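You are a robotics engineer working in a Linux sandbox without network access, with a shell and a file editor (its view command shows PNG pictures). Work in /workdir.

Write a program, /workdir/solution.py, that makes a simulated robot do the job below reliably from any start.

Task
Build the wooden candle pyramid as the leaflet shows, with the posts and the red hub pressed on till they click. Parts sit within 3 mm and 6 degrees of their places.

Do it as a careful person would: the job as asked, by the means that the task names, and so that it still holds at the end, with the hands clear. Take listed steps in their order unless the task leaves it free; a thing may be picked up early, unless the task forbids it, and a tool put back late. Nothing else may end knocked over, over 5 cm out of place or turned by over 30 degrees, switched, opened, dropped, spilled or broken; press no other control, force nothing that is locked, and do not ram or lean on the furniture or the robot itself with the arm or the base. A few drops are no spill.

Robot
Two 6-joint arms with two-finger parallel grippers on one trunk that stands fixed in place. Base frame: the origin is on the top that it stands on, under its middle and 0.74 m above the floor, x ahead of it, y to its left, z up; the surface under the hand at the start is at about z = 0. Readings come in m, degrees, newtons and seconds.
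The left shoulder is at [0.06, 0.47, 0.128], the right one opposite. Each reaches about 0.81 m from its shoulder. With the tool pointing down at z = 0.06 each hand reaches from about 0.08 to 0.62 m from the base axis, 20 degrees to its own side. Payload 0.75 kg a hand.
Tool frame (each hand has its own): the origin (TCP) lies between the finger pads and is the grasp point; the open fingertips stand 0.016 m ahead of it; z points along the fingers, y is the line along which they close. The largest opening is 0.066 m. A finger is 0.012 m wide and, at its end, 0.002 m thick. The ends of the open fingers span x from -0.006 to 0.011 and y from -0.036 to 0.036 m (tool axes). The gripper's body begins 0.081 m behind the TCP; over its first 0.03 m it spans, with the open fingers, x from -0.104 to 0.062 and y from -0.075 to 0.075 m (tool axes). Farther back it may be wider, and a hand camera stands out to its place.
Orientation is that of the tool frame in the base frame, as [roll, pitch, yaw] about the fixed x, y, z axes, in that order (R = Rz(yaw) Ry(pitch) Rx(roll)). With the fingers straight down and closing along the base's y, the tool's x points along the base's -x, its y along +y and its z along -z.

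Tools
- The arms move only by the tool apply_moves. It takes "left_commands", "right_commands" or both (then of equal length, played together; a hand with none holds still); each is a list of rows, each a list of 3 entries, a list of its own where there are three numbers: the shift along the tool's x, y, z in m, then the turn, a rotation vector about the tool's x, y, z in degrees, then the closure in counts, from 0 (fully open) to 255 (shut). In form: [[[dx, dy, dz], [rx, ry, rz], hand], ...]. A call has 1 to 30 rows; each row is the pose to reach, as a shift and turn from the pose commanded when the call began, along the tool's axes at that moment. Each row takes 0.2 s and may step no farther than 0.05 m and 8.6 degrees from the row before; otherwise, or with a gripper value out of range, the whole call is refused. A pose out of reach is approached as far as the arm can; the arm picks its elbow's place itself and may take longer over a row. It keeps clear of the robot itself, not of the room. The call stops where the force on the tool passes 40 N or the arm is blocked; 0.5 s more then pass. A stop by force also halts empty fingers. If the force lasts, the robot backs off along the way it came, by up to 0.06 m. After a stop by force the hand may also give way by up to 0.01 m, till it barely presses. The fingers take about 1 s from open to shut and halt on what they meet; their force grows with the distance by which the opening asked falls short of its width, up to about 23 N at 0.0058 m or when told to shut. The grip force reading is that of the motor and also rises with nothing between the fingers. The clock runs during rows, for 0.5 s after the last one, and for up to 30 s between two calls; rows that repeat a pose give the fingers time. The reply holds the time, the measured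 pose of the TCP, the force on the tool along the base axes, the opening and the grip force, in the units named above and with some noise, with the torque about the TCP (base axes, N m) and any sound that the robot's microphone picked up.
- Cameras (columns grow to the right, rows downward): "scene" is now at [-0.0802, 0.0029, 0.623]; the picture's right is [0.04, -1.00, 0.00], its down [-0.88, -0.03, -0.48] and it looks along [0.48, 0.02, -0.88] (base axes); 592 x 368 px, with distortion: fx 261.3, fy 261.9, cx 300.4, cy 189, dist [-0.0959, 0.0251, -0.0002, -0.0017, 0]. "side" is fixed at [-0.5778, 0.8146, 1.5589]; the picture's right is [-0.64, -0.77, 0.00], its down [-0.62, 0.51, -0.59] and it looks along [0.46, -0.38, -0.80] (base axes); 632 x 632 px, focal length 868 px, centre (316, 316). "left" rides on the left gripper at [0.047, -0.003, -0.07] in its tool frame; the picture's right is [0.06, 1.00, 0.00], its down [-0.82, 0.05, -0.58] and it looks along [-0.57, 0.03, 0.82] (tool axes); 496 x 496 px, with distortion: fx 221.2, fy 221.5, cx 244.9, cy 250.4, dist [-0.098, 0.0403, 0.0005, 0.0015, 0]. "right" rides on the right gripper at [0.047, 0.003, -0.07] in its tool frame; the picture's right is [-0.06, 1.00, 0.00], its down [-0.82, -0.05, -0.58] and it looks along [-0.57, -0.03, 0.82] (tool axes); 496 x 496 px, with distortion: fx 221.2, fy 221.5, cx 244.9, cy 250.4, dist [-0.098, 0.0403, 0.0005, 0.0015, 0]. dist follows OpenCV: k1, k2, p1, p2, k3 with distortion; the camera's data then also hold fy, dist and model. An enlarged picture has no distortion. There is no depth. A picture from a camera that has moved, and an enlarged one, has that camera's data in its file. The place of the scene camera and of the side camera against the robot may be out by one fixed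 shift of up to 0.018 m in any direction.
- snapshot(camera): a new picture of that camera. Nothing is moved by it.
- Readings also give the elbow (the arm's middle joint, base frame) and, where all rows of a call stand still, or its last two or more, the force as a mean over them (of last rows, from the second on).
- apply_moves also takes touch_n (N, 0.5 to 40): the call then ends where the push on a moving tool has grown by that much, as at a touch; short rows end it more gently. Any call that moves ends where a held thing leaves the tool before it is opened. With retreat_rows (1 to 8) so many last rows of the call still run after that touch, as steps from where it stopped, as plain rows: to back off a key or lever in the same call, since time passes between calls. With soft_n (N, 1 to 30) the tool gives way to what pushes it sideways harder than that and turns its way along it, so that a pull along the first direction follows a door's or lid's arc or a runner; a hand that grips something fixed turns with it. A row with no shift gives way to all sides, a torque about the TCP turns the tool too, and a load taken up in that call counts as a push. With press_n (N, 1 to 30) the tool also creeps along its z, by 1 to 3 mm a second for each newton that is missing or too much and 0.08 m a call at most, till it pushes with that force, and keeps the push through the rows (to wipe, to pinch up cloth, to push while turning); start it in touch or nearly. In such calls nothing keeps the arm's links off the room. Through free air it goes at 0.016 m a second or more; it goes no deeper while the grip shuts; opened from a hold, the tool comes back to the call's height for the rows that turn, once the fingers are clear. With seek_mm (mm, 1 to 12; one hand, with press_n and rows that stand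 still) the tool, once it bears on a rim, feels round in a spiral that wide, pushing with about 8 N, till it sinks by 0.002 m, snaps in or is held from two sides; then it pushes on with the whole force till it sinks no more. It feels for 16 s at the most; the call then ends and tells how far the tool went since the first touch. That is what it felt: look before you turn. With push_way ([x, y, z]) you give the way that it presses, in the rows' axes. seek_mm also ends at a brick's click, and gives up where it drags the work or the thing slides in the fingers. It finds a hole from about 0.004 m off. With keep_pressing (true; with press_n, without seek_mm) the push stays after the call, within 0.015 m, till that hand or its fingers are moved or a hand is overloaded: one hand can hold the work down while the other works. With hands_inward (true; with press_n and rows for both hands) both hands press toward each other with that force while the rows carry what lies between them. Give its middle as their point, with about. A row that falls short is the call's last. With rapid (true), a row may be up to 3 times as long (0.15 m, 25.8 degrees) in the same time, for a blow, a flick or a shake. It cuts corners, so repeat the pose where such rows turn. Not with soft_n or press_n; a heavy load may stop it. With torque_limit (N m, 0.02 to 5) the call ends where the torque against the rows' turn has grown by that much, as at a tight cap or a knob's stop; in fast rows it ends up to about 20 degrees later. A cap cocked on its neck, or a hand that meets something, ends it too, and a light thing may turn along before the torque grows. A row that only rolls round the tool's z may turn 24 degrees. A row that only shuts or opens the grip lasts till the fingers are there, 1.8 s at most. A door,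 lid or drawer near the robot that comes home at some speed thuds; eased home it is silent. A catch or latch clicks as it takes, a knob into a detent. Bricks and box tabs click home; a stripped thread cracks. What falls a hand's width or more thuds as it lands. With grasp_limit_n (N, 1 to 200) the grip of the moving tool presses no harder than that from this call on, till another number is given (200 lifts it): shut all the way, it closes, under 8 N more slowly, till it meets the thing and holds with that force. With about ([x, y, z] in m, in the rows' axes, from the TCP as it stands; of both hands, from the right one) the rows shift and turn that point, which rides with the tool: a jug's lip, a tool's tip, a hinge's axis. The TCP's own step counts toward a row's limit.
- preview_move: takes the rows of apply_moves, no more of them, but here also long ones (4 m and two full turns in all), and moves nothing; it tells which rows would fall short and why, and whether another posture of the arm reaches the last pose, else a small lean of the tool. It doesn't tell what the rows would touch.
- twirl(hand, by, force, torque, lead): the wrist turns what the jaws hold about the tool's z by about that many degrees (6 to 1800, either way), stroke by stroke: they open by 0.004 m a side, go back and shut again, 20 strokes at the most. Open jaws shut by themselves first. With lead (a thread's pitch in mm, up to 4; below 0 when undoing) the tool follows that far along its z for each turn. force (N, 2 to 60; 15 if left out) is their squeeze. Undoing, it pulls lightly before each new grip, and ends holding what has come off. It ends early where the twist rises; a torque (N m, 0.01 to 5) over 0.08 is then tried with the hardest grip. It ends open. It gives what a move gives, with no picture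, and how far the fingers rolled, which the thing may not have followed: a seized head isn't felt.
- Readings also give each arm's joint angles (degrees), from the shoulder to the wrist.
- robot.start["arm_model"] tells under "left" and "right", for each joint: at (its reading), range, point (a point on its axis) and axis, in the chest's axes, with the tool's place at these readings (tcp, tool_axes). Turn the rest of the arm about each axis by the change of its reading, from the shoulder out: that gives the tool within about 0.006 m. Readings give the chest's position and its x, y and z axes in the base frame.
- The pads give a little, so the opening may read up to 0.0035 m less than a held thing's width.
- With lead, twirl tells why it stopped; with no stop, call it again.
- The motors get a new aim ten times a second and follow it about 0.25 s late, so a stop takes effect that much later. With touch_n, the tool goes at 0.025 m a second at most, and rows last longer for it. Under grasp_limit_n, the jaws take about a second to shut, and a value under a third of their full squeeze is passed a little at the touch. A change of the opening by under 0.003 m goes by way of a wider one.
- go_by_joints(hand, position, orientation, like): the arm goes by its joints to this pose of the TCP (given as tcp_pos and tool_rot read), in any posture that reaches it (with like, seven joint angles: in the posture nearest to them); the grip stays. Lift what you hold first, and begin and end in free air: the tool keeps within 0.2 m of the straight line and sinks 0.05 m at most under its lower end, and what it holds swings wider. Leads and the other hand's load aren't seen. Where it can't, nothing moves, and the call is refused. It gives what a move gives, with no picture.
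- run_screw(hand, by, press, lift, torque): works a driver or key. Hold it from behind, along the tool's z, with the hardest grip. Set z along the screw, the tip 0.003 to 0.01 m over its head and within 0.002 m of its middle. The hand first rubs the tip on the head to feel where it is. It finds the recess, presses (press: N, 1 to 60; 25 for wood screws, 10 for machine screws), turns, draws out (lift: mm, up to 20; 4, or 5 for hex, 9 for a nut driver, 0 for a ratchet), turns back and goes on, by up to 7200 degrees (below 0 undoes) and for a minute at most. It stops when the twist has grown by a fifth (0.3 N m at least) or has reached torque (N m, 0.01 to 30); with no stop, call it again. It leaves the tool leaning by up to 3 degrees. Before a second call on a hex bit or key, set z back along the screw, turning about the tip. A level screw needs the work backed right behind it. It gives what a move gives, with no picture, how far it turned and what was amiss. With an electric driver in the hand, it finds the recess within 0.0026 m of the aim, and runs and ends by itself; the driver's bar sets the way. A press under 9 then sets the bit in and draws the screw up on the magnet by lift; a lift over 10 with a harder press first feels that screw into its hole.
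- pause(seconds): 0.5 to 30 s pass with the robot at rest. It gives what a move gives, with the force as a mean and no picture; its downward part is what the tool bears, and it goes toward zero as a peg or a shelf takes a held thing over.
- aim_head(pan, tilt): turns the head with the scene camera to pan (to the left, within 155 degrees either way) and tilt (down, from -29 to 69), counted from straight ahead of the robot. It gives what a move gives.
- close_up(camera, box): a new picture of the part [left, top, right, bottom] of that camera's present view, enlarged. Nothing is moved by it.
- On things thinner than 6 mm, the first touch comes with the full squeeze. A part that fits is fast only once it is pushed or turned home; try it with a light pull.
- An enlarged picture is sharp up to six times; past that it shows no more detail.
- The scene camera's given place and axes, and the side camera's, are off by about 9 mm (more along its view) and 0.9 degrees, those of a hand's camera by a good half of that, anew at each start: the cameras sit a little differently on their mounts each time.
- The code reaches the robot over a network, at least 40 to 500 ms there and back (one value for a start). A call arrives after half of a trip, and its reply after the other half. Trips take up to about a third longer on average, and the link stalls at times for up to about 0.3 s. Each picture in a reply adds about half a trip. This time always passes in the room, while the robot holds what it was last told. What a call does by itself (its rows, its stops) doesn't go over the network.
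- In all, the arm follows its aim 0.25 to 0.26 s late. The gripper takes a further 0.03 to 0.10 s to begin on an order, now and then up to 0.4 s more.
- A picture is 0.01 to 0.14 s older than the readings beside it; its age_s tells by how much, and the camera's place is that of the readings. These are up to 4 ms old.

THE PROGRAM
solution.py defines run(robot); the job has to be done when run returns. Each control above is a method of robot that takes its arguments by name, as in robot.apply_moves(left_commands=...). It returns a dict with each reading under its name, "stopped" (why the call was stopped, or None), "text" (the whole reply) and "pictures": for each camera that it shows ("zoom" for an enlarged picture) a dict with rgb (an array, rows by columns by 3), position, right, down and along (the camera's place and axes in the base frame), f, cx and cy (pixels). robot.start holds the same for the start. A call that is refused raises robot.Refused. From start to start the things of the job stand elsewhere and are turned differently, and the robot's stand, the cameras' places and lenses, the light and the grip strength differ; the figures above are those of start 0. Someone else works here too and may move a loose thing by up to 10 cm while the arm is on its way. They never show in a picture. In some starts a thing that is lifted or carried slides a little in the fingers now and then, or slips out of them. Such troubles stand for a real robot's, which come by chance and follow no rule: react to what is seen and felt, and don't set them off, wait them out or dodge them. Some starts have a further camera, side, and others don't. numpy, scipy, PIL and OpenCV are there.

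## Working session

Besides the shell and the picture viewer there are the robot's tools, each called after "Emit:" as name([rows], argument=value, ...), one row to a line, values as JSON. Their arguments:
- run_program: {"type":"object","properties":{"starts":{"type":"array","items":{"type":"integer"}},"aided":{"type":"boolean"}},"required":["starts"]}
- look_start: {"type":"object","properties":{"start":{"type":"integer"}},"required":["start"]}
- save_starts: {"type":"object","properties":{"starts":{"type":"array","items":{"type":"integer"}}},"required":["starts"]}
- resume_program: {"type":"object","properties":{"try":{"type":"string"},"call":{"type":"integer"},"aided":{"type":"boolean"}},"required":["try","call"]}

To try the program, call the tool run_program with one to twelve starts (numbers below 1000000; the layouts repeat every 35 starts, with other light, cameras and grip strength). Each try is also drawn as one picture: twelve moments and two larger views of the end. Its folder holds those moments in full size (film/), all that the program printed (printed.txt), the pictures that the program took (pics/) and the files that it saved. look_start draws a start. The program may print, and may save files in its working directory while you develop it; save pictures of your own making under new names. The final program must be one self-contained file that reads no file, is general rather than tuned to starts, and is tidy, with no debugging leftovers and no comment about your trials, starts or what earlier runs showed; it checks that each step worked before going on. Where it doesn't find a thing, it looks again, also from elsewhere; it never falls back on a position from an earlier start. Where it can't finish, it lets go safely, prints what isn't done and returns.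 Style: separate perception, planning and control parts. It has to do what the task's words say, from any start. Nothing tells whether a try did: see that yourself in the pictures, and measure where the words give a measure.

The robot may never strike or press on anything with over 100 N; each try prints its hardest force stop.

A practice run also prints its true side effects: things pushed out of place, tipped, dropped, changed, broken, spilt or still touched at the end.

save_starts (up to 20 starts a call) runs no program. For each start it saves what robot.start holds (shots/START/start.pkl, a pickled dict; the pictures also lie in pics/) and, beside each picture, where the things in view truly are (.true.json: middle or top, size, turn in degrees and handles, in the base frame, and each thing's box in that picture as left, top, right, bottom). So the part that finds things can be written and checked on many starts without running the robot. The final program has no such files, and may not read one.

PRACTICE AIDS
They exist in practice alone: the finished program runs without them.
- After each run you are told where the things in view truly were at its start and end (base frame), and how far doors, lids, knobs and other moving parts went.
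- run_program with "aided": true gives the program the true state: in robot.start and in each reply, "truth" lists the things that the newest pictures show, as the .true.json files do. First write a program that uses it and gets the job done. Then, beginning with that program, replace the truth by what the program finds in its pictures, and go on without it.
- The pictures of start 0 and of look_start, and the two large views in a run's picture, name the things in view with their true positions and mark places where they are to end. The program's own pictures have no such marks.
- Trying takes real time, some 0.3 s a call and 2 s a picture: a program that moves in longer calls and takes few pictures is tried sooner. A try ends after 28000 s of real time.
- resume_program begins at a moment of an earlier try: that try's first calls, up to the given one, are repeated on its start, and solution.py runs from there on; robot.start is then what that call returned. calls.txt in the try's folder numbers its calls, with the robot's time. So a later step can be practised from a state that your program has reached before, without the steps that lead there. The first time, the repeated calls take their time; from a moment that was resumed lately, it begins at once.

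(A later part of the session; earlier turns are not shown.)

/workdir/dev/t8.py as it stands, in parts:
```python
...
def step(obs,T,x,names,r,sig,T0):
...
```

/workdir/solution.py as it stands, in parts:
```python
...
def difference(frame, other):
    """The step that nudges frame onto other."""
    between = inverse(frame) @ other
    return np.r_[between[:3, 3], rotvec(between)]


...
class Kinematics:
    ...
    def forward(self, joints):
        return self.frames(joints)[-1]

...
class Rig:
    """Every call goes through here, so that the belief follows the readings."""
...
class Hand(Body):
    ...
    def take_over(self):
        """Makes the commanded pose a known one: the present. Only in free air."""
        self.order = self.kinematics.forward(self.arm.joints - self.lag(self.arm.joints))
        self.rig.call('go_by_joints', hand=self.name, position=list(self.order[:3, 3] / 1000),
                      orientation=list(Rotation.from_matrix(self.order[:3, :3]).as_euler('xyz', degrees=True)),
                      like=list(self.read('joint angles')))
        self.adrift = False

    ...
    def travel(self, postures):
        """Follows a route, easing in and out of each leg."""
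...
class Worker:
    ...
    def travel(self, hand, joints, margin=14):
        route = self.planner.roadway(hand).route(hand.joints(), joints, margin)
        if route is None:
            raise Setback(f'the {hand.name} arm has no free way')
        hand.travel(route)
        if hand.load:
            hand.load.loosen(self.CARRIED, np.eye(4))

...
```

```bash
cd /workdir; ls runs | tail -8; grep -v -e '  fit ' -e TEXT runs/023_start8/log.txt | cut -c1-230 | head -330 | awk 'NR>25' | grep -v -e 'travel' -e TRUTH | head -230
```

```text
022_start18
022_start19
022_start3
022_start4
023_start0
023_start12
023_start5
023_start8
[31|11]   FORGET vane [  94.5 -348.1   13. ] yaw 71 tilt 157.7
[32|11]   FORGET vane [  90.6 -225.5    5.5] yaw -96 tilt 79.1
[33|11]   FORGET vane [  98.5 -222.5    5.5] yaw -106 tilt 79.1
[35|11]   FOUND vane [411.6 400.3  21. ] yaw -179 tilt 3.6
[39|48] mount left True [-2.38  1.37  6.45  0.08  0.21 -0.22]
[50|72] mount right True [-6.12 -3.53  6.79 -0.03  0.12  0.11]
[58|92] prepared; lost [] offsets [ 0.22  0.01 -0.23 -1.15  0.13 -0.74] [ 0.3   0.05  0.26 -1.5   0.44 -4.99] table (array([ -59.55, -578.2 ,   -0.  ]), array([787.84, 627.  ,   0.  ]))
[58|92]   base error [-0.15 -0.83]
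[59|92] ===== PICK turntable right cost 2.2 grip 0 spare False at [ 290.  -479.9    0. ] yaw 14 tilt 0.0 
[65|102] !!!!! SETBACK the right arm was stopped: stopped in row 5 (right hand): the force on the tool passed its limit at 41 N (the readings are from after the stop); the commanded pose is now the measured one
[68|105] ===== PICK turntable right cost 2.4 grip 2 spare False at [ 286.8 -479.5   -0. ] yaw 14 tilt 0.1 
[73|119]   grasp miss [ 0.91  1.05 -0.23 -0.88  0.17  1.81] F [0.8 0.9 2.7] gap 39.9 q [ 21.  -5. 138. -30.  62. 137.]
[76|122]   in hand [ 2.01 -0.14  0.5  -0.2   0.35  1.12] F [ 0.5 -0.1 -5.1] gap 11.6 q [ 21. -11. 135. -28.  69. 133.]
[76|122] ----- FIT turntable right [339.7  22.5  19. ] yaw 165 tilt 0.0
[85|141]   lined up in 5 [-0.13 -0.84  0.57  0.12  0.07  0.  ]
[86|143]   stroke -11.1 [-0.69  1.03  4.39  0.15  0.16  0.  ] F [-0.1  1.3  3.1] gap 11.6 q [60. 27. 86.  2. 37.  6.]
[87|144]   stroke -6.4 [ 0.5   0.69 -0.51  0.12 -0.14  0.  ] F [-0.2 -0.1  8.2] gap 11.6 q [60. 27. 87.  2. 36.  6.]
[92|150]   LEFT turntable seated [-0.1  -0.75 -0.13  0.21 -0.01  0.  ]
[94|158] ===== PICK snowman left cost 3.6 grip 2 spare False at [ 264.1 -150.5    0. ] yaw -0 tilt 0.0 
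[100|170]   grasp miss [-1.01 -0.09  0.22  0.01 -0.29  0.13] F [-3.9 10.4  1.4] gap 38.0 q [-71.  48.  59.  -2.  43.   6.]
[103|173]   in hand [-1.56 -0.08 -0.23  0.14 -0.49 -0.08] F [ 0.7 -2.3 -5.1] gap 21.8 q [-71.  46.  55.  -2.  49.   6.]
[103|173] ----- FIT snowman left [349.   55.9  26.8] yaw -15 tilt 0.2
[105|182]   turned turntable by 0.4
[113|193]   lined up in 7 [ 0.68 -0.2  -1.05 -0.1  -0.09 -0.  ]
[114|194]   stroke -9.5 [ 2.05 -0.38  1.73 -0.16 -0.16 -0.  ] F [ 1.2 -0.1  3.3] gap 21.8 q [-47.  23.  99. -32.  40.  67.]
[115|196]   stroke -3.7 [ 2.4  -0.49 -0.18 -0.16 -0.29 -0.  ] F [0.9 2.3 7. ] gap 21.8 q [-47.  23.  99. -32.  40.  67.]
[120|201]   turned turntable by -1.5
[120|201]   LEFT snowman seated [ 0.21 -0.48 -0.24  0.58  0.17  0.  ]
[121|201] ===== PICK snowman left cost 4.5 grip 2 spare False at [513.1 106.6   0. ] yaw -0 tilt 0.0 
[127|214]   grasp miss [ 1.84  0.23  0.64 -0.09  0.7   0.08] F [-5.8  5.4  2.2] gap 38.0 q [-44.  36.  82.  23.  38. -43.]
[130|218]   in hand [ 0.62 -0.1   0.76 -0.18  0.12  0.33] F [ 1.  -0.4 -4.8] gap 21.6 q [-44.  33.  80.  21.  43. -40.]
[130|218] ----- FIT snowman left [307.2  14.7  26.7] yaw -1 tilt 0.3
[132|228]   turned turntable by -79.5
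[132|228] !!!!! SETBACK the seat for the snowman has moved
[133|231] ----- FIT snowman left [326.   53.6  26.9] yaw -81 tilt 0.2
[135|237]   turned turntable by 80.3
[135|237] !!!!! SETBACK the seat for the snowman has moved
[137|241]   stroke 32.8  F [ 0.  -0.4 -4.1] gap 21.6 q [-49.  17.  96. -27.  50.  62.]
[137|241] ----- FIT snowman left [307.   14.   26.7] yaw -0 tilt 0.2
[139|248]   turned turntable by -73.5
[139|248] !!!!! SETBACK the seat for the snowman has moved
[140|250] ----- SET DOWN snowman [ 230.5 -153.2    0. ] yaw -60 tilt 0.0
[144|260]   stroke -13.7  F [-0.1  2.5  5.7] gap 21.6 q [-75.  46.  63.   1.  40.   1.]
[148|265]   LEFT snowman loose [ 231.3 -154.3   -0.5] yaw -60 tilt 0.5
[150|273] ===== PICK snowman right cost 5.3 grip 2 spare False at [ 231.1 -276.4    0. ] yaw -0 tilt 0.0 
[156|284]   grasp miss [ 1.59  2.16  0.4  -0.29  0.08 -0.46] F [2.6 0.4 2.7] gap 38.3 q [  27.    4.  135.   35.   57. -130.]
[159|288]   in hand [ 1.04 -0.1   0.86  0.03 -1.13 -0.1 ] F [-0.2  0.9 -4.4] gap 21.8 q [  28.   -1.  132.   32.   63. -124.]
[159|288] ----- FIT snowman right [323.5  -7.2  26.7] yaw -44 tilt 0.2
[161|295]   turned turntable by 84.3
[161|295] !!!!! SETBACK the seat for the snowman has moved
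[162|298] ----- FIT snowman right [309.2   8.1  26.7] yaw -110 tilt 0.2
[164|304]   turned turntable by -11.8
[166|307]   lined up in 1 [ 0.89 -0.31 -1.11  0.16 -0.46  0.  ]
[167|310]   stroke -9.4 [ 1.85  1.64  5.19 -0.02 -0.62  0.  ] F [-2.4 -6.9  7.6] gap 21.8 q [ 71.  29.  88. -31.  44.  71.]
[168|311]   stroke -7.2 [ 2.34  2.18 -1.7  -0.04 -0.42  0.  ] F [-0.8 -1.7  6.8] gap 21.8 q [ 71.  29.  89. -32.  43.  72.]
[169|311] !!!!! SETBACK the snowman did not go home
[171|317]   stroke 32.8 [-2.71  2.51  9.38  2.49  2.97 -0.07] F [ 1.   0.2 -4.4] gap 21.5 q [ 71.  29.  87. -29.  47.  69.]
[171|317] ----- FIT snowman right [363.   -1.8  28.4] yaw -46 tilt 2.8
[173|323]   turned turntable by 5.0
[175|327]   lined up in 1 [ 1.05  0.32 -1.84 -0.29  0.03 -0.  ]
[176|330]   stroke -8.7 [-0.34 -0.14  1.53 -0.27  0.29 -0.  ] F [-0.9 -0.5  3.2] gap 21.5 q [ 50.  31.  83.  27.  44. -48.]
[177|331]   stroke -3.5 [ 0.38 -0.23 -0.25 -0.31  0.03 -0.  ] F [0.8 1.2 3.1] gap 21.5 q [ 50.  32.  83.  27.  44. -49.]
[182|336]   turned turntable by 10.4
[182|336]   LEFT snowman seated [-0.87 -1.27 -1.21  0.35 -0.46  0.  ]
[184|344] ===== PICK snowman left cost 6.5 grip 3 spare False at [ 231.3 -154.3   -0.5] yaw -60 tilt 0.5 
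[191|358]   grasp miss [-1.65 -1.35 -0.05  0.22  0.41  0.16] F [-2.3 10.4  1.2] gap 37.8 q [-82.  47.  65.  36.  41. -57.]
[194|361]   in hand [-2.45 -0.23 -0.11  0.23  0.04 -0.08] F [ 0.2 -1.9 -5.2] gap 21.5 q [-82.  44.  63.  33.  44. -53.]
[194|361] ----- FIT snowman left [309.4   7.5  26.4] yaw -18 tilt 0.1
[196|364]   turned turntable by -6.8
[199|371]   lined up in 2 [ 0.3  -0.16 -2.4  -0.28 -0.19  0.  ]
[200|372]   stroke -8.1 [ 0.62  0.02  3.52 -0.27 -0.19  0.  ] F [ 0.6 -1.   3. ] gap 21.5 q [-76.  31.  89.  48.  56. -97.]
[201|374]   stroke -5.5 [ 1.15  0.01 -0.57 -0.29 -0.26  0.  ] F [ 0.1 -1.4  4.1] gap 21.5 q [-76.  31.  89.  48.  55. -97.]
[206|379]   turned turntable by 1.5
[206|379]   LEFT snowman seated [ 0.27  0.05 -0.23 -0.09  0.75  0.  ]
[209|389] ===== PICK post right cost 0.3 grip 1 spare False at [ 476.7 -357.3    0. ] yaw -0 tilt 0.0 
[214|396]   grasp miss [2.02 0.26 1.17 0.19 0.22 0.12] F [ 0.  -0.5  3.3] gap 35.8 q [ 15.  11. 113.   1.  36.   6.]
[217|400]   in hand [ 1.81 -0.31  1.1  -0.38  0.02  0.64] F [-0.2 -0.7 -5.1] gap 13.7 q [ 15.   7. 110.   1.  42.   6.]
[217|400] ----- FIT post right [340.2 -51.8  15.9] yaw 45 tilt 0.1
[222|408]   lined up in 2 [0.41 0.45 0.14 0.06 0.07 0.  ]
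[223|410]   stroke -10.6 [ 3.3   0.52 11.64  0.05 -0.63  0.  ] F [1.3 1.8 7.9] gap 13.6 q [55. 20. 93.  4. 45. -1.]
[226|413]   lined up in 2 [ 0.25  0.11 -1.16  0.09  0.12  0.  ]
[227|414]   stroke -9.3 [ 3.49  0.23 11.74  0.08 -0.48  0.  ] F [0.7 0.5 7.6] gap 13.6 q [55. 20. 93.  4. 45. -1.]
[230|418]   lined up in 2 [-0.51  0.39  0.6  -0.1  -0.14 -0.  ]
[231|420]   stroke -11.1 [ 1.89  0.66 10.62 -0.11 -0.84 -0.  ] F [0.2 0.3 7.8] gap 13.6 q [55. 18. 98.  4. 39. -1.]
[236|426]   lined up in 4 [-0.83 -0.58 -2.11 -0.14 -0.11 -0.  ]
[237|427]   stroke -8.4 [ 1.76 -0.97 11.6   0.03 -0.91  0.  ] F [0.5 0.8 9. ] gap 13.4 q [55. 18. 98.  4. 39. -1.]
[240|431]   lined up in 2 [ 0.04 -0.17 -0.69  0.16  0.14  0.  ]
[241|432]   stroke -9.8 [ 3.42  0.23 11.44  0.14 -0.76  0.  ] F [1.1 2.  8.1] gap 13.4 q [55. 18. 98.  4. 39. -1.]
[244|436]   lined up in 2 [-0.    0.21 -2.91  0.04 -0.28  0.  ]
[245|438]   stroke -7.6 [ 2.25  1.42 13.33  0.03 -0.88  0.  ] F [-0.3 -0.5  7.6] gap 13.1 q [ 55.  16. 102.   6.  33.  -3.]
[250|445]   lined up in 4 [-0.2  -0.6   1.06 -0.11  0.09 -0.  ]
[251|446]   stroke -11.6 [ 1.43 -0.08 10.6   0.16 -0.62  0.  ] F [-0.7  1.6  7.1] gap 13.1 q [ 55.  16. 103.   7.  32.  -4.]
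[251|446] !!!!! SETBACK the post would not go in
[253|449]   stroke 37.2 [-7.64 -0.95 28.77 -0.03  1.48 -0.  ] F [ 0.8  0.4 -5.9] gap 13.0 q [ 55.  14. 101.   6.  38.  -3.]
[253|449] ----- FIT post right [340.2 -51.7  15.9] yaw 15 tilt 0.1
[258|457]   lined up in 2 [-0.48 -0.37  1.3   0.07 -0.03  0.  ]
[259|458]   stroke -11.8 [ 0.07 -0.21  6.32  0.1  -0.17  0.  ] F [2.1 2.1 4.1] gap 13.0 q [ 60.  21.  92. -12.  49.  43.]
[260|460]   stroke -8.3 [ 0.23  0.27 -0.17 -0.03 -0.19 -0.  ] F [-0.9  0.4 10. ] gap 13.0 q [ 60.  21.  93. -13.  47.  44.]
[264|464]   LEFT post seated [ 0.08  0.11  0.32  0.    0.05 -0.  ]
[265|464] ===== PICK post right cost 6.8 grip 3 spare False at [ 366.5 -195.9    0. ] yaw 0 tilt 0.0 
[271|476]   grasp miss [-0.12  0.94  0.38  0.24  0.39 -0.13] F [1.3 2.1 3.6] gap 35.8 q [ 58.  29.  92. -33.  82. 134.]
[274|480]   in hand [ 0.4  -0.14  0.69  0.06 -0.04 -0.01] F [-0.3 -0.6 -3.8] gap 13.5 q [ 58.  26.  89. -33.  86. 131.]
[274|480] ----- FIT post right [340.   96.   16.1] yaw 75 tilt 0.1
[285|500]   lined up in 8 [ 0.34  0.33  0.19  0.06  0.25 -0.  ]
[286|502]   stroke -10.7 [ 0.39  0.7   7.1   0.06  0.25 -0.  ] F [0.8 3.  3.2] gap 12.7 q [ 74.  47.  54. -37.  61.  77.]
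[287|503]   stroke -9.1 [ 0.65 -0.22  0.74 -0.21  0.12 -0.  ] F [-2.3 -2.   5.7] gap 12.7 q [ 74.  47.  54. -38.  61.  78.]
[291|507]   LEFT post seated [ 0.23 -0.04  0.58  0.43  0.23 -0.  ]
[294|517] ===== PICK candle left cost 0.4 grip 1 spare False at [484.7  17.1  -0. ] yaw 2 tilt 0.0 
[300|526]   grasp miss [ 0.29 -0.66  2.34 -0.15  0.75 -0.04] F [-8.3  8.1  0.7] gap 31.8 q [-48.  47.  54.   3.  60.  -4.]
[303|530]   in hand [-0.98 -0.35  2.53 -0.21  0.93  0.06] F [ 0.7 -1.1 -4.7] gap 12.6 q [-48.  46.  50.   3.  65.  -4.]
[303|530] ----- FIT candle left [258.1  22.1  18. ] yaw -15 tilt 0.1
[307|538]   lined up in 1 [-0.23 -0.55  2.36  0.09 -0.08 -0.  ]
[308|541]   stroke -12.9 [ 1.31  0.31  5.51  0.04 -0.02 -0.  ] F [ 0.3 -0.7  2.6] gap 12.6 q [-67.  20.  97.   5.  44.  -9.]
[309|542]   stroke -7.5 [ 1.89  0.65 -0.41  0.07 -0.22 -0.  ] F [ 0.  -2.1  9.6] gap 12.6 q [-67.  20.  97.   5.  43.  -9.]
[314|547]   LEFT candle seated [ 0.78 -0.38 -0.8   0.44  0.56  0.  ]
[316|555] ===== PICK candle right cost 2.2 grip 1 spare False at [ 414.5 -177.7   -0. ] yaw 0 tilt 0.0 
[322|564]   grasp miss [2.13 1.52 1.63 0.51 0.19 1.15] F [ 0.7 -0.4  2.2] gap 32.2 q [ 39.  16. 108.   2.  36.   3.]
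[325|567]   in hand [ 1.38 -0.12  1.32  0.66  0.52  1.33] F [-0.6 -0.5 -5.7] gap 12.4 q [ 39.  13. 105.   2.  42.   3.]
[325|567] ----- FIT candle right [422.1  21.9  18.2] yaw 60 tilt 0.1
[330|578]   lined up in 2 [-0.29  0.12  0.55 -0.35  0.09 -0.  ]
[331|580]   stroke -11.1 [-0.02  0.72  8.73  0.    0.04  0.  ] F [ 5.   6.3 11.8] gap 12.4 q [ 48.  50.  42.  18.  75. -53.]
[334|585]   lined up in 2 [ 0.18 -0.11 -1.06 -0.21 -0.16 -0.  ]
[335|586]   stroke -9.4 [ 1.67  0.62  9.51  0.11 -0.56  0.  ] F [ 5.6  5.7 13. ] gap 12.4 q [ 48.  50.  44.  18.  74. -53.]
[343|598]   lined up in 7 [ 0.18  0.73  1.73  0.03 -0.25 -0.  ]
[344|599]   stroke -12.2 [ 1.32  1.93  9.32  0.61 -0.51  0.  ] F [ 4.5  3.4 12.9] gap 12.4 q [ 47.  48.  48.  21.  70. -55.]
[350|608]   lined up in 5 [ 0.51 -0.63 -1.08  0.05  0.25  0.  ]
[351|609]   stroke -9.4 [ 2.12  0.19  9.71  0.3  -0.1   0.  ] F [ 4.8  3.4 13.4] gap 12.5 q [ 47.  48.  47.  21.  71. -54.]
[356|617]   lined up in 4 [-0.08 -0.27  0.7  -0.02  0.19  0.  ]
[357|618]   stroke -11.2 [ 1.86  0.53  9.6   0.72 -0.2   0.  ] F [ 3.8  2.8 12.7] gap 12.4 q [ 46.  45.  54.  27.  65. -58.]
[360|622]   lined up in 2 [ 0.33  0.2   0.46  0.11 -0.12  0.  ]
[361|623]   stroke -11.0 [ 0.54  1.25  8.87  0.78 -0.12  0.  ] F [ 4.5  2.2 12. ] gap 12.4 q [ 46.  45.  55.  28.  64. -59.]
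[365|628]   lined up in 3 [-0.39 -0.7   0.17 -0.45 -0.23 -0.  ]
[366|630]   stroke -10.7 [-1.16  0.75  5.28 -0.22  0.03 -0.  ] F [3.  1.6 3.3] gap 12.4 q [ 46.  44.  57.  28.  63. -59.]
[367|631]   stroke -7.3 [-1.17  0.99 -1.11 -0.   -0.04 -0.  ] F [4.  2.8 6.5] gap 12.4 q [ 46.  45.  58.  28.  62. -60.]
[372|636]   LEFT candle seated [ 0.67  0.29 -1.11 -0.75  0.81 -0.  ]
[373|636] ===== PICK crossbar right cost 2.5 grip 2 spare False at [ 70.7 129.1   0. ] yaw 87 tilt 0.0 
[379|648]   grasp miss [ 1.66  0.84 -2.4  -0.26  0.15 -0.33] F [-0.3 -8.3  0.9] gap 39.7 q [89. 42. 68.  1. 50.  7.]
[382|652]   in hand [ 0.89 -0.07 -2.09  0.35  0.14 -0.32] F [ 0.3  0.9 -4.9] gap 21.2 q [89. 40. 65.  1. 55.  7.]
[382|652] ----- FIT crossbar right [340.2  22.1 121. ] yaw 90 tilt 0.1
[386|659]   lined up in 1 [-0.55  0.36 -0.87  0.01  0.09  0.12]
[387|662]   stroke -9.6 [-0.69  0.31 46.49  0.01 -0.08  0.26] F [ 7.2 11.8  3.8] gap 21.2 q [ 56.  30.  55.  12.  77. -30.]
[399|679]   lined up in 10 [-2.65  1.62  0.6  -0.11 -0.04  0.12]
[400|681]   stroke -11.1 [-1.29 -0.05 13.6  -0.04 -0.34  0.22] F [1.4 3.3 2.8] gap 21.2 q [ 56.  30.  62.  13.  70. -31.]
[404|686]   lined up in 3 [-0.63  0.05  1.49 -0.   -0.2  -0.09]
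[405|688]   stroke -12.0 [-0.09  0.54 11.1   0.05 -0.3   0.06] F [1.4 1.8 3.3] gap 21.2 q [ 56.  30.  62.  13.  70. -31.]
[406|689]   stroke -13.1 [-0.05  0.77 -0.28  0.24 -0.43  0.15] F [2.6 2.8 9.7] gap 21.2 q [ 56.  30.  64.  13.  68. -32.]
[411|696]   LEFT crossbar seated [ 0.23 -0.39  0.37  0.23 -0.04 -0.03]
[412|696] ===== PICK hub right cost 4.0 grip 1 spare False at [  85.2 -266.     0. ] yaw -9 tilt 0.0 
[419|710]   grasp miss [-0.22  0.85 -0.65 -0.14  0.08 -0.24] F [-0.1  1.7  2.8] gap 34.3 q [ 93.  -3. 136. -10.  64. 159.]
[422|713]   in hand [ 0.07 -0.18 -0.18  0.1  -0.13 -0.14] F [-0.6 -0.6 -5.7] gap 13.4 q [ 93.  -8. 133.  -9.  71. 157.]
[422|713] ----- FIT hub right [340.7  22.1 158.8] yaw 112 tilt 0.2
[429|728]   lined up in 3 [ 0.35 -0.38 -0.74 -0.15  0.26  0.  ]
[430|729]   stroke -9.8 [-0.49 -0.02  5.97 -0.16  0.25  0.  ] F [ 8.3 13.6  3.4] gap 13.4 q [59. 29. 55.  4. 75. -3.]
[431|730]   stroke -8.0 [-0.09 -0.18  1.17 -0.16 -0.05 -0.  ] F [ 7.7 12.   5.1] gap 13.4 q [59. 29. 57.  4. 74. -3.]
[432|731]   stroke -3.0 [ 0.47 -0.24  0.87 -0.24 -0.36 -0.  ] F [ 6.9 11.8  5.8] gap 13.4 q [59. 29. 57.  4. 73. -3.]
[433|732]   stroke -3.0 [-0.62  0.45 -0.22 -0.23 -0.56 -0.  ] F [5.3 8.9 4.6] gap 13.4 q [59. 28. 58.  4. 73. -3.]
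[437|736]   LEFT hub seated [-0.29 -0.53  0.01 -0.04  0.05  0.  ]
[439|743] ===== PICK vane left cost 5.5 grip 0 spare False at [417.  443.   20.8] yaw 180 tilt 3.5 
[445|752]   grasp miss [ 0.75  1.43  0.68 -0.33 -0.07 -0.12] F [ 0.1 -0.2  3.1] gap 21.5 q [ -6.   3. 126.   4.  38.  -7.]
[448|755]   in hand [ 0.68 -0.17  1.38  0.2  -0.95 -0.17] F [ 0.2 -0.8 -5.6] gap 7.7 q [ -5.  -2. 124.   4.  44.  -7.]
[448|755] ----- FIT vane left [333.5  41.5 174.9] yaw 112 tilt 0.1
[450|762]   turned hub by 0.2
[452|764]   lined up in 1 [-0.28  0.52  0.35 -0.11 -0.2   0.  ]
[453|766]   stroke -10.8 [ 0.4   0.44 11.34 -0.13 -0.61  0.06] F [ 5.3 -7.6  3.7] gap 7.7 q [-57.  22.  65.  -1.  81.  12.]
[455|769]   stroke 18.0 [-0.31  0.77 30.72  0.   -0.95  0.02] F [-1.4  0.8 -3.5] gap 7.7 q [-57.  22.  62.  -1.  85.  12.]
[456|769]   turned hub by 0.0
[458|772]   lined up in 1 [-0.22  0.14  1.85  0.03 -0.1   0.07]
[459|774]   stroke -12.3 [ 1.09  0.43 13.8  -0.03 -1.08  0.15] F [ 6.1 -9.9  6.7] gap 7.7 q [-57.  22.  65.  -0.  81.  12.]
[461|776]   stroke 18.0 [ 0.47  0.7  31.9   0.1  -1.42  0.03] F [-1.2  2.5 -3.7] gap 7.7 q [-57.  21.  62.  -0.  84.  12.]
[462|776]   turned hub by -0.1
[465|782]   lined up in 2 [ 0.23  0.2  -0.16 -0.01 -0.12 -0.25]
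[466|783]   stroke -10.3 [ 0.35  0.15  8.74 -0.01 -0.12 -0.22] F [  6.6 -10.1   3.3] gap 7.7 q [-57.  22.  65.  -0.  81.  12.]
[467|784]   stroke -10.7 [ 0.69  0.55  1.16 -0.02 -0.63 -0.15] F [ 5.4 -8.2  5.4] gap 7.7 q [-57.  22.  68.  -0.  79.  12.]
[468|785]   stroke -3.0 [ 1.23  0.52  1.27  0.01 -0.94 -0.12] F [ 3.8 -7.3  6. ] gap 7.7 q [-57.  22.  68.  -0.  79.  12.]
[469|786]   stroke -3.0 [ 1.06  0.45  1.29 -0.05 -1.23 -0.01] F [ 4.1 -5.9  9.5] gap 7.7 q [-57.  21.  68.  -0.  78.  12.]
[470|787]   stroke -3.0 [ 0.44  0.45  1.2  -0.02 -1.55  0.02] F [ 2.  -2.9  7.7] gap 7.7 q [-57.  21.  69.  -0.  78.  12.]
[473|790]   swing gain 25 by 40
[476|794]   turned hub by 12.0
[476|794]   LEFT vane seated [ 0.48 -0.04  0.58 -0.46  2.08 -1.92]
[477|794] ===== PICK vane left cost 5.8 grip 0 spare False at [416.5 393.2  20.9] yaw 180 tilt 3.6 
[483|809]   grasp miss [ 1.52  0.13 -1.09 -1.81  0.18  0.21] F [ 0.1 -0.8  2.7] gap 21.6 q [-14.   4. 124.   7.  40. -18.]
[486|812]   in hand [ 0.92 -0.53 -0.61 -1.38 -0.19  0.12] F [ 0.9  0.2 -4.7] gap 7.8 q [-15.  -0. 122.   7.  47. -18.]
[486|812] ----- FIT vane left [323.   34.3 174.8] yaw 144 tilt 0.1
[488|819]   turned hub by -0.1
[491|824]   lined up in 2 [ 0.3  -0.22 -0.41 -0.17  0.22 -0.06]
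[492|826]   stroke -10.1 [ 0.41  0.35  7.69 -0.13  0.13 -0.01] F [  5.8 -12.    3.1] gap 7.8 q [-62.  24.  62.   7.  86. -25.]
[493|827]   stroke -9.7 [ 0.82  0.03  1.3  -0.05 -0.27 -0.19] F [ 4.2 -9.6  4.7] gap 7.8 q [-62.  24.  63.   7.  84. -25.]
[494|828]   stroke -3.0 [ 0.31 -0.18  1.22 -0.06 -0.72 -0.31] F [ 4.  -8.7  6.7] gap 7.8 q [-62.  23.  64.   7.  83. -25.]
[495|829]   stroke -3.0 [ 0.09 -0.22  1.23 -0.12 -1.07 -0.34] F [ 3.2 -7.5  7.9] gap 7.8 q [-62.  23.  65.   7.  82. -25.]
[496|830]   stroke -3.0 [ 0.16 -0.3   1.25 -0.08 -1.39 -0.45] F [ 3.3 -5.4  9.1] gap 7.8 q [-62.  23.  65.   7.  82. -25.]
[499|833]   swing gain 57 by 75
[502|839]   turned hub by 16.2
[502|839]   LEFT vane seated [ 0.21  0.08  0.32 -0.27  1.73 -3.62]
[503|839] ===== PICK vane left cost 5.9 grip 0 spare False at [243.2 276.8  13.1] yaw -69 tilt 32.6 
[510|858]   grasp miss [ 3.41  2.5   0.37  0.3  -0.11  0.46] F [ 0.8 -0.7  2.7] gap 22.1 q [ -36.   20.  112.  -12.   82. -137.]
[513|861]   in hand [ 2.66  0.36  1.23  0.41 -0.16 -0.46] F [ 0.5 -0.2 -5.1] gap 7.8 q [ -36.   15.  111.  -12.   88. -139.]
[513|861] ----- FIT vane left [322.4  34.4 174.8] yaw 145 tilt 0.1
[516|871]   turned hub by 0.4
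[521|879]   lined up in 4 [-0.24 -0.19  0.17  0.18 -0.   -0.05]
[522|880]   stroke -10.7 [-0.77 -0.29  8.49  0.13 -0.14 -0.12] F [ 6.4 -9.9  2.4] gap 7.8 q [-61.  23.  64.   6.  84. -26.]
[523|882]   stroke -10.5 [-0.32 -0.41  1.22  0.13 -0.59 -0.11] F [ 4.8 -9.3  6.1] gap 7.8 q [-61.  23.  66.   6.  82. -26.]
[524|882]   stroke -3.0 [-0.11 -0.47  1.25  0.08 -0.95 -0.14] F [ 4.1 -7.9  6.3] gap 7.8 q [-61.  22.  66.   6.  81. -26.]
[525|883]   stroke -3.0 [ 0.09 -0.49  1.26  0.13 -1.26 -0.15] F [ 4.1 -7.7  8.1] gap 7.8 q [-61.  22.  67.   6.  81. -26.]
[526|884]   stroke -3.0 [-0.66 -0.67  1.    0.13 -1.71 -0.08] F [ 2.9 -7.1 10.4] gap 7.8 q [-61.  22.  68.   6.  80. -26.]
[529|888]   swing gain 57 by 75
[532|893]   turned hub by 14.0
[532|893]   LEFT vane seated [ 0.34 -0.21  0.4   0.81  2.38 -1.43]
[533|893] ===== PICK vane left cost 14.8 grip 58 spare True at [483.9 241.6  12.8] yaw -85 tilt 34.3 spot
[539|907]   grasp miss [-1.62  0.36  0.86  0.06  0.25  0.04] F [ 0.1 -0.2  2.7] gap 23.7 q [-29.  36.  76.  -1.  70.  60.]
[542|910]   in hand [-0.84  4.3   4.39 30.12  3.26 -4.6 ] F [ 1.1 -1.  -4.3] gap 8.1 q [-30.  33.  74.  -1.  76.  59.]
[542|910] ----- SET DOWN vane [163.  200.9  13. ] yaw -117 tilt 32.8
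[546|923]   stroke -11.7  F [ 2.1 -0.2  7.7] gap 8.1 q [-61.  20. 111. -15.  77.  63.]
[550|928]   LEFT vane loose [162.7 202.   14. ] yaw -117 tilt 32.9
[552|936] ===== PICK vane right cost 4.2 grip 1 spare False at [162.7 202.   14. ] yaw -117 tilt 32.9 
[559|949]   grasp miss [ 2.1   1.79 -1.06 -0.11 -0.05  0.24] F [ -2.6 -11.5   1.2] gap 22.6 q [75. 49. 60. 37. 37.  1.]
[562|952]   in hand [ 0.69  0.2  -1.12  1.26 -0.9  -0.87] F [ 0.1  0.3 -4. ] gap 8.2 q [75. 47. 58. 33. 41.  6.]
[562|952] ----- FIT vane right [337.8   1.7 174.8] yaw -96 tilt 0.1
[564|957]   turned hub by 0.1
[569|965]   lined up in 4 [ 0.46  0.59 -0.26  0.03  0.11  0.2 ]
[570|966]   stroke -10.2 [ 1.27  0.07 13.67 -0.07 -0.81  0.07] F [7.2 9.8 4.9] gap 7.9 q [ 56.  24.  62.  10.  73. -25.]
[572|969]   stroke 18.0 [-0.97  0.68 26.67 -0.15 -0.63  0.2 ] F [ 0.7  1.4 -3.6] gap 7.9 q [ 56.  24.  60.  10.  76. -25.]
[573|969]   turned hub by -0.7
[576|973]   lined up in 2 [ 0.15  0.11 -0.12 -0.01 -0.34  0.34]
[577|975]   stroke -10.4 [ 1.35  0.52 13.89  0.13 -0.93  0.34] F [ 6.6 10.3  6.1] gap 7.9 q [ 56.  24.  63.  10.  73. -25.]
[579|977]   stroke 18.0 [-0.23  0.69 30.58  0.14 -0.93  0.45] F [-0.6 -1.2 -4.5] gap 7.9 q [ 56.  24.  59.  10.  76. -24.]
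[580|977]   turned hub by 0.9
[584|984]   lined up in 3 [ 0.25  0.08  0.58  0.19  0.13 -0.13]
[585|985]   stroke -11.1 [ 0.47  0.36 13.98  0.21 -0.62  0.02] F [7.5 9.6 7.3] gap 7.9 q [ 56.  26.  59.  10.  77. -24.]
[587|988]   stroke 18.0 [-1.84  1.29 32.39  0.17 -0.97  0.37] F [-1.  -2.  -4.1] gap 7.9 q [ 56.  26.  56.  10.  80. -24.]
[588|988]   turned hub by -0.7
```

```bash
cd /workdir; grep -v -e TEXT runs/023_start8/log.txt | awk -F'[][|]' '$2>=588' | cut -c1-200 | grep -v -e TRUTH -e 'fit .* ok' | head -110; grep TEXT runs/023_start8/log.txt | cut -c1-250 | awk '{$1=""; print}' | sort | uniq -c | sort -rn | head -8
```

```text
[588|988]   turned hub by -0.7
[594|997]   lined up in 5 [ 0.32 -0.45  1.03  0.   -0.07 -0.18]
[595|998]   stroke -11.5 [ 1.08  0.13 14.02  0.11 -0.79  0.2 ] F [7.  9.5 6.4] gap 7.9 q [ 56.  26.  59.  10.  77. -24.]
[597|1001]   stroke 18.0 [-1.66  1.03 32.81  0.25 -0.84  0.64] F [-2.5 -3.7 -4.5] gap 7.9 q [ 56.  26.  55.  10.  80. -24.]
[598|1001]   turned hub by -0.5
[603|1009]   lined up in 4 [ 0.45  0.28 -0.38 -0.03 -0.16 -0.11]
[604|1010]   stroke -10.1 [ 2.04 -0.13 14.13  0.01 -1.01 -0.17] F [7.3 9.6 7.1] gap 7.9 q [ 56.  26.  59.   9.  76. -23.]
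[606|1013]   stroke 18.0 [-0.19  0.28 34.83  0.09 -1.2  -0.17] F [-1.8 -3.  -5. ] gap 7.9 q [ 56.  26.  55.   9.  80. -23.]
[607|1013]   turned hub by 1.0
[611|1019]   lined up in 3 [ 0.7   0.39 -0.07  0.07  0.01  0.03]
[612|1021]   stroke -10.4 [-0.23  1.09 14.04  0.05 -0.66  0.08] F [5.  7.7 4.3] gap 7.9 q [ 56.  26.  59.  10.  77. -25.]
[614|1023]   stroke 18.0 [-3.19  1.54 33.95  0.01 -1.    0.33] F [-2.9 -3.4 -4.7] gap 7.9 q [ 56.  25.  56.  10.  80. -24.]
[615|1023]   turned hub by -0.6
[618|1028]   lined up in 2 [ 0.46 -0.51 -0.84 -0.11  0.06 -0.02]
[619|1029]   stroke -9.7 [-0.87  0.14  6.93  0.1   0.26  0.13] F [ 7.3 11.7  4.1] gap 7.9 q [ 56.  26.  59.  10.  77. -24.]
[620|1030]   stroke -8.9 [-1.37  0.15  1.13  0.13 -0.06  0.04] F [ 7.4 12.   5.4] gap 7.9 q [ 56.  26.  61.  10.  75. -24.]
[621|1031]   stroke -3.0 [-0.96  0.09  1.24  0.08 -0.41  0.09] F [ 6.9 10.   5.5] gap 7.9 q [ 56.  26.  62.  10.  75. -24.]
[622|1032]   stroke -3.0 [-0.76  0.05  1.25  0.15 -0.81  0.07] F [6.  8.5 7.4] gap 7.9 q [ 56.  25.  62.  10.  74. -24.]
[623|1033]   stroke -3.0 [-1.26  0.03  1.16  0.14 -1.04  0.05] F [5.4 8.  8.6] gap 7.9 q [ 56.  25.  63.  10.  74. -24.]
[626|1037]   swing gain 0 by 25
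[629|1040]   turned hub by 14.6
[629|1040]   LEFT vane seated [ 0.77 -0.4   1.19  2.    2.87 -0.06]
[630|1040] travel right to [ 399. -422.  373.] [  8.  -8.  72.   0. 100.   0.] room 25.0 25.0
[631|1050] ===== PICK vane left cost 16.8 grip 6 spare True at [215.2 492.2  13.4] yaw 100 tilt 34.2 spot
[631|1050] travel left to [203. 543.  58.] [ 59.  -7. 144. -26.  75. -24.] room 25.0 18.4
[637|1060]   grasp miss [ -0.41   0.17 -24.35  -0.29  -0.42  -0.53] F [-0.2  0.6  3.4] gap 23.8 q [ 56.  -6. 147. -27.  70. -24.]
[638|1062]   FORGET vane [216.2 490.8  13.1] yaw 100 tilt 34.0
[639|1064] !!!!! SETBACK the fingers missed the vane
[640|1064] travel left to [399. 422. 373.] [ -8.  -8.  72.   0. 100.   0.] room 25.0 25.0
[644|1071]   FOUND vane [215.2 490.4  13.1] yaw 100 tilt 34.0
[645|1077] ===== PICK vane left cost 19.5 grip 60 spare True at [215.2 490.4  13.1] yaw 100 tilt 34.0 spot
[645|1077] travel left to [236. 507.  66.] [  9.  -5. 134.   3.  78. -86.] room 25.0 23.8
[650|1090]   grasp miss [-3.35  7.12 -0.64 -0.41  0.28  0.18] F [0.3 1.5 2.6] gap 23.8 q [ 10.  -3. 142.   5.  68. -84.]
[651|1091]   FORGET vane [215.6 490.6  12.8] yaw 100 tilt 34.5
[652|1093] !!!!! SETBACK the fingers missed the vane
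[654|1095] travel left to [399. 422. 373.] [ -8.  -8.  72.   0. 100.   0.] room 25.0 25.0
[658|1101]   FOUND vane [203.9 489.1   5.5] yaw 97 tilt 78.3
[659|1107] ===== PICK vane left cost 19.5 grip 34 spare True at [445.9 288.7  13. ] yaw 52 tilt 32.7 spot
[659|1107] travel left to [486. 299.  61.] [-19.  51.  47.  -7. 115. -70.] room 25.0 4.3
[664|1120]   grasp miss [  1.59   5.97 -14.75   1.98  -0.8    0.93] F [ 1.3 -0.3  2.8] gap 24.0 q [-19.  45.  63.  -5. 104. -67.]
[665|1122]   FORGET vane [446.5 288.9  12.6] yaw 52 tilt 32.8
[666|1124] !!!!! SETBACK the fingers missed the vane
[667|1124] travel left to [399. 422. 373.] [ -8.  -8.  72.   0. 100.   0.] room 9.1 25.0
[671|1130]   FOUND vane [448.9 295.   13. ] yaw 23 tilt 150.6
[672|1136]   swing gain 0 by 0
[672|1136]   swing gain 0 by 0
[672|1136] !!!!! SETBACK no vane can be brought to its place
[673|1136]   swing gain 0 by 0
[673|1136]   swing gain 0 by 0
[673|1136] !!!!! SETBACK no vane can be brought to its place
[674|1136]   swing gain 0 by 0
[674|1136]   swing gain 0 by 0
[674|1136] !!!!! SETBACK no vane can be brought to its place
[675|1136]   swing gain 0 by 0
[675|1136]   swing gain 0 by 0
[675|1136] !!!!! SETBACK no vane can be brought to its place
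[676|1136]   swing gain 0 by 0
[676|1136]   swing gain 0 by 0
[676|1136] !!!!! SETBACK no vane can be brought to its place
[677|1136]   swing gain 0 by 0
[677|1136]   swing gain 0 by 0
[677|1136] !!!!! SETBACK no vane can be brought to its place
[678|1136]   swing gain 0 by 0
[678|1136]   swing gain 0 by 0
[678|1136] !!!!! SETBACK no vane can be brought to its place
[679|1136]   swing gain 0 by 0
[679|1136]   swing gain 0 by 0
[679|1136] !!!!! SETBACK no vane can be brought to its place
[680|1136]   swing gain 0 by 0
[680|1136]   swing gain 0 by 0
[680|1136] !!!!! SETBACK no vane can be brought to its place
[681|1136]   swing gain 0 by 0
[681|1136]   swing gain 0 by 0
[681|1136] !!!!! SETBACK no vane can be brought to its place
[682|1136]   swing gain 0 by 0
[682|1136]   swing gain 0 by 0
[682|1136] !!!!! SETBACK no vane can be brought to its place
[683|1136]   swing gain 0 by 0
[683|1136]   swing gain 0 by 0
[683|1136] !!!!! SETBACK no vane can be brought to its place
[684|1136]   swing gain 0 by 0
[684|1136]   swing gain 0 by 0
[684|1136] !!!!! SETBACK no vane can be brought to its place
[685|1136]   swing gain 0 by 0
[685|1136]   swing gain 0 by 0
[685|1136] !!!!! SETBACK no vane can be brought to its place
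[686|1136]   swing gain 0 by 0
[686|1136]   swing gain 0 by 0
[686|1136] !!!!! SETBACK no vane can be brought to its place
[687|1136]   swing gain 0 by 0
[687|1136]   swing gain 0 by 0
[687|1136] !!!!! SETBACK no vane can be brought to its place
[688|1136]   swing gain 0 by 0
[688|1136]   swing gain 0 by 0
[688|1136] !!!!! SETBACK no vane can be brought to its place
[689|1136]   swing gain 0 by 0
[689|1136]   swing gain 0 by 0
[689|1136] !!!!! SETBACK no vane can be brought to its place
[690|1136]   swing gain 0 by 0
[690|1136]   swing gain 0 by 0
[690|1136] !!!!! SETBACK no vane can be brought to its place
[691|1136]   swing gain 0 by 0
[691|1136]   swing gain 0 by 0
[691|1136] !!!!! SETBACK no vane can be brought to its place
[692|1136]   swing gain 0 by 0
[692|1136]   swing gain 0 by 0
[692|1136] !!!!! SETBACK no vane can be brought to its place
[692|1136] END free ['vane', 'vane'] real 2845 cpu 279 {'measure': 133, 'measure_turning': 25, 'search': 44, 'route': 10, 'next_move': 61, 'seat_for': 1, 'spot_for': 3}
    428  TEXT ['stops so far: 1, the hardest at 41 N'] None
      3  TEXT ['heard: snap', 'stops so far: 1, the hardest at 41 N'] None
      1  TEXT ['stops so far: 1, the hardest at 41 N', 'stopped in row 5 (right hand): the force on the tool passed its limit at 41 N (the readings are from after the stop); the commanded pose is now the measured one'] stopped in row 5 (right hand)
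```

```bash
cd /workdir; awk -F'[][|]' '$2>=59 && $2<=73' runs/023_start8/log.txt | cut -c1-330; sed -n 60,70p runs/023_start8/calls.txt | cut -c1-300
```

```text
[59|92] ===== PICK turntable right cost 2.2 grip 0 spare False at [ 290.  -479.9    0. ] yaw 14 tilt 0.0 
[60|94] travel right to [ 283. -480.   98.] [ -3. -27. 142.   0.  55.  -2.] room 25.0 12.1
[62|99]   fit 33 right turntable ok sup 0.87 n 255 sur 1.2 [-4.36  1.11 -0.71 -0.07  0.02 -0.29]
[64|100]   fit 34 right turntable ok sup 0.78 n 256 sur 1.7 [ 0.86 -0.21 -0.08  0.01  0.09  0.04]
[65|102]   TEXT ['stops so far: 1, the hardest at 41 N', 'stopped in row 5 (right hand): the force on the tool passed its limit at 41 N (the readings are from after the stop); the commanded pose is now the measured one'] stopped in row 5 (right hand): the force on the tool passed its limit at 41 N (the readings are from after th
[65|102] !!!!! SETBACK the right arm was stopped: stopped in row 5 (right hand): the force on the tool passed its limit at 41 N (the readings are from after the stop); the commanded pose is now the measured one
[66|104]   TEXT ['stops so far: 1, the hardest at 41 N'] None
[67|105]   TEXT ['stops so far: 1, the hardest at 41 N'] None
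[68|105] ===== PICK turntable right cost 2.4 grip 2 spare False at [ 286.8 -479.5   -0. ] yaw 14 tilt 0.1 
[68|105] travel right to [ 287. -456.   93.] [ 26. -10. 134. -28.  73. 130.] room 13.6 15.9
[69|112]   TEXT ['stops so far: 1, the hardest at 41 N'] None
[70|112]   fit 35 right turntable ok sup 0.38/0.53 n 259 sur 1.3 [ 7.46 -1.75 -0.13 -0.37 -1.81 -1.21]
[71|115]   TEXT ['stops so far: 1, the hardest at 41 N'] None
[72|115]   fit 36 right turntable ok sup 0.56/0.95 n 259 sur 0.4 [ 0.12  0.17 -0.36  0.7   2.09  1.51]
[73|119]   TEXT ['stops so far: 1, the hardest at 41 N'] None
[73|119]   grasp miss [ 0.91  1.05 -0.23 -0.88  0.17  1.81] F [0.8 0.9 2.7] gap 39.9 q [ 21.  -5. 138. -30.  62. 137.]
60 94.1 s apply_moves
61 98.6 s apply_moves
62 98.6 s close_up
63 100.4 s apply_moves
64 100.5 s close_up
65 102.4 s apply_moves
66 104.4 s apply_moves
67 105.2 s go_by_joints
68 105.3 s close_up
69 111.9 s apply_moves
70 112.0 s close_up
```

```bash
cd /workdir; cp -r src bak/src_ctx5; cat > dev/e_prev1.py <<'EOF'

def run(robot):
    np.set_printoptions(precision=1, suppress=True, linewidth=200)
    rig = Rig(robot)
    for h in rig.hands.values():
        h.take_over(); h.travel([h.parking])
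    for name, q in (('right', [22,-14,145,18,74,-152]), ('left', [59,-7,144,-26,75,-24]), ('left', [56,-3,153,-27,62,-24]), ('left', [-19,51,47,-7,115,-70]), ('left', [-19,46,62,-5,106,-67]),
                    ('left', [10,-3,142,5,68,-84]), ('left', [0,10,80,0,120,0]), ('left', [0,10,80,0,120,180]), ('left', [0,10,80,0,60,0])):
        h = rig.hands[name]; step = difference(h.order, h.kinematics.forward(np.array(q, float)))
        r = robot.preview_move(**{name + '_commands': [[list(step[:3] / 1000), list(step[3:]), 0]]})
        print(name, q, [k for k in r if k not in ('text', 'pictures')], r['text'])
    print(robot.start['arm_model']['left'])
EOF
cat src/*.py dev/e_prev1.py > solution.py
```

```text
(no output)
```

Emit:
run_program(starts=[0], aided=true)

```text
start 0: the program ran to its end; ended at 13 s after 13 calls; force stops 0; side effects: none; picture: runs/024_start0/film.png
truly, at the start (base frame, m): pyramid base middle [0.394, -0.011, 0.016], turned -68.0 degrees; turntable middle [0.498, -0.279, 0.076], turned -177.0 degrees; wooden snowman middle [0.282, -0.396, 0.025], turned 106.0 degrees; wooden snowman middle [0.134, 0.05, 0.025], turned 170.0 degrees; wooden snowman middle [0.241, -0.255, 0.025], turned -145.0 degrees; small red candle middle [0.472, -0.178, 0.028], turned -52.0 degrees; small red candle middle [0.179, 0.044, 0.028], turned -81.0 degrees; red crossbar middle [0.255, 0.41, 0.006], turned -165.0 degrees; wooden vane middle [0.266, 0.544, 0.006], turned -34.0 degrees; wooden vane middle [0.145, 0.254, 0.006], turned 170.0 degrees; wooden vane middle [0.369, 0.343, 0.02], turned -180.0 degrees; wooden vane middle [0.266, 0.196, 0.006], turned 114.0 degrees; wooden vane middle [0.503, 0.31, 0.006], turned -126.0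 degrees; wooden vane middle [0.494, 0.209, 0.006], turned 152.0 degrees; turned post middle [0.231, -0.109, 0.061], turned -92.0 degrees; turned post middle [0.508, -0.381, 0.061], turned -85.0 degrees
truly, at the end (base frame, m): pyramid base middle [0.394, -0.011, 0.016], turned -68.0 degrees; turntable middle [0.498, -0.279, 0.076], turned -177.0 degrees; wooden snowman middle [0.282, -0.396, 0.025], turned 106.0 degrees; wooden snowman middle [0.134, 0.05, 0.025], turned 170.0 degrees; wooden snowman middle [0.241, -0.255, 0.025], turned -145.0 degrees; small red candle middle [0.472, -0.178, 0.028], turned -52.0 degrees; small red candle middle [0.179, 0.044, 0.028], turned -81.0 degrees; red crossbar middle [0.255, 0.41, 0.006], turned -165.0 degrees; wooden vane middle [0.266, 0.544, 0.006], turned -34.0 degrees; wooden vane middle [0.145, 0.254, 0.006], turned 170.0 degrees; wooden vane middle [0.369, 0.343, 0.02], turned -180.0 degrees; wooden vane middle [0.266, 0.196, 0.006], turned 114.0 degrees; wooden vane middle [0.503, 0.31, 0.006], turned -126.0 degrees; wooden vane middle [0.494, 0.209, 0.006], turned 152.0 degrees; turned post middle [0.231, -0.109, 0.061], turned -92.0 degrees; turned post middle [0.508, -0.381, 0.061], turned -85.0 degrees
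h'] right hand would fall short: row 1 (row 1: the arm would meet the robot's body; short by 0.03 m and 11.0 degrees; no clear posture reaches the last pose from here)
left [59, -7, 144, -26, 75, -24] ['stopped', 'left hand would fall short', 'truth'] left hand would fall short: row 1 (row 1: the arm would meet the robot's body; short by 0.015 m and 4.0 degrees; no clear posture reaches the last pose from here; it does with the tool turned by [-11.0, 7.0, -7.0] degrees about the base axes)
left [56, -3, 153, -27, 62, -24] ['stopped', 'left hand would fall short', 'truth'] left hand would fall short: row 1 (row 1: the arm would meet the robot's body; short by 0.075 m and 20.0 degrees; no clear posture reaches the last pose from here)
left [-19, 51, 47, -7, 115, -70] ['stopped', 'every row is in reach', 'truth'] every row is in reach
left [-19, 46, 62, -5, 106, -67] ['stopped', 'every row is in reach', 'truth'] every row is in reach
left [10, -3, 142, 5, 68, -84] ['stopped', 'left hand would fall short', 'truth'] left hand would fall short: row 1 (row 1: the arm would meet the robot's body; short by 0.012 m and 3.0 degrees; no clear posture reaches the last pose from here; it does with the tool turned by [0.0, 30.0, 0.0] degrees about the base axes)
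left [0, 10, 80, 0, 120, 0] ['stopped', 'every row is in reach', 'truth'] every row is in reach
left [0, 10, 80, 0, 120, 180] ['stopped', 'left hand would fall short', 'truth'] left hand would fall short: row 1 (row 1: joint 6 at its end (1 is at the shoulder); short by 0.005 m and 5.0 degrees; no clear posture reaches the last pose from here; it does with the tool turned by [18.0, -21.0, -11.0] degrees about the base axes)
left [0, 10, 80, 0, 60, 0] ['stopped', 'every row is in reach', 'truth'] every row is in reach
{'at': [41.07, 8.79, 0.0, 81.75, -0.04, 90.47, 40.84], 'range': [[-175.0, 175.0], [-104.0, 70.0], [0.0, 0.0], [2.0, 178.0], [-175.0, 175.0], [-105.0, 126.0], [-175.0, 175.0]], 'point': [[0.06, 0.47, -0.048], [0.06, 0.47, 0.0], [0.06, 0.47, 0.0], [0.1389, 0.4012, 0.2874], [0.2897, 0.2698, 0.2855], [0.3651, 0.2041, 0.2846], [0.3638, 0.2054, 0.1798]], 'axis': [[0.0, 0.0, -1.0], [0.6569, 0.7539, 0.0], [0.0, 0.0, 0.0], [0.6569, 0.7539, 0.0], [-0.7539, 0.6569, 0.0094], [0.6569, 0.7539, 0.0006], [0.0129, -0.012, 0.9998]], 'slides': [False, False, False, False, False, False, False], 'tcp': [0.3626, 0.2065, 0.0849], 'tool_axes': [[-0.9999, 0.0031, 0.0121], [0.0033, 0.9999, 0.012], [-0.0121, 0.012, -0.9999]]}
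```

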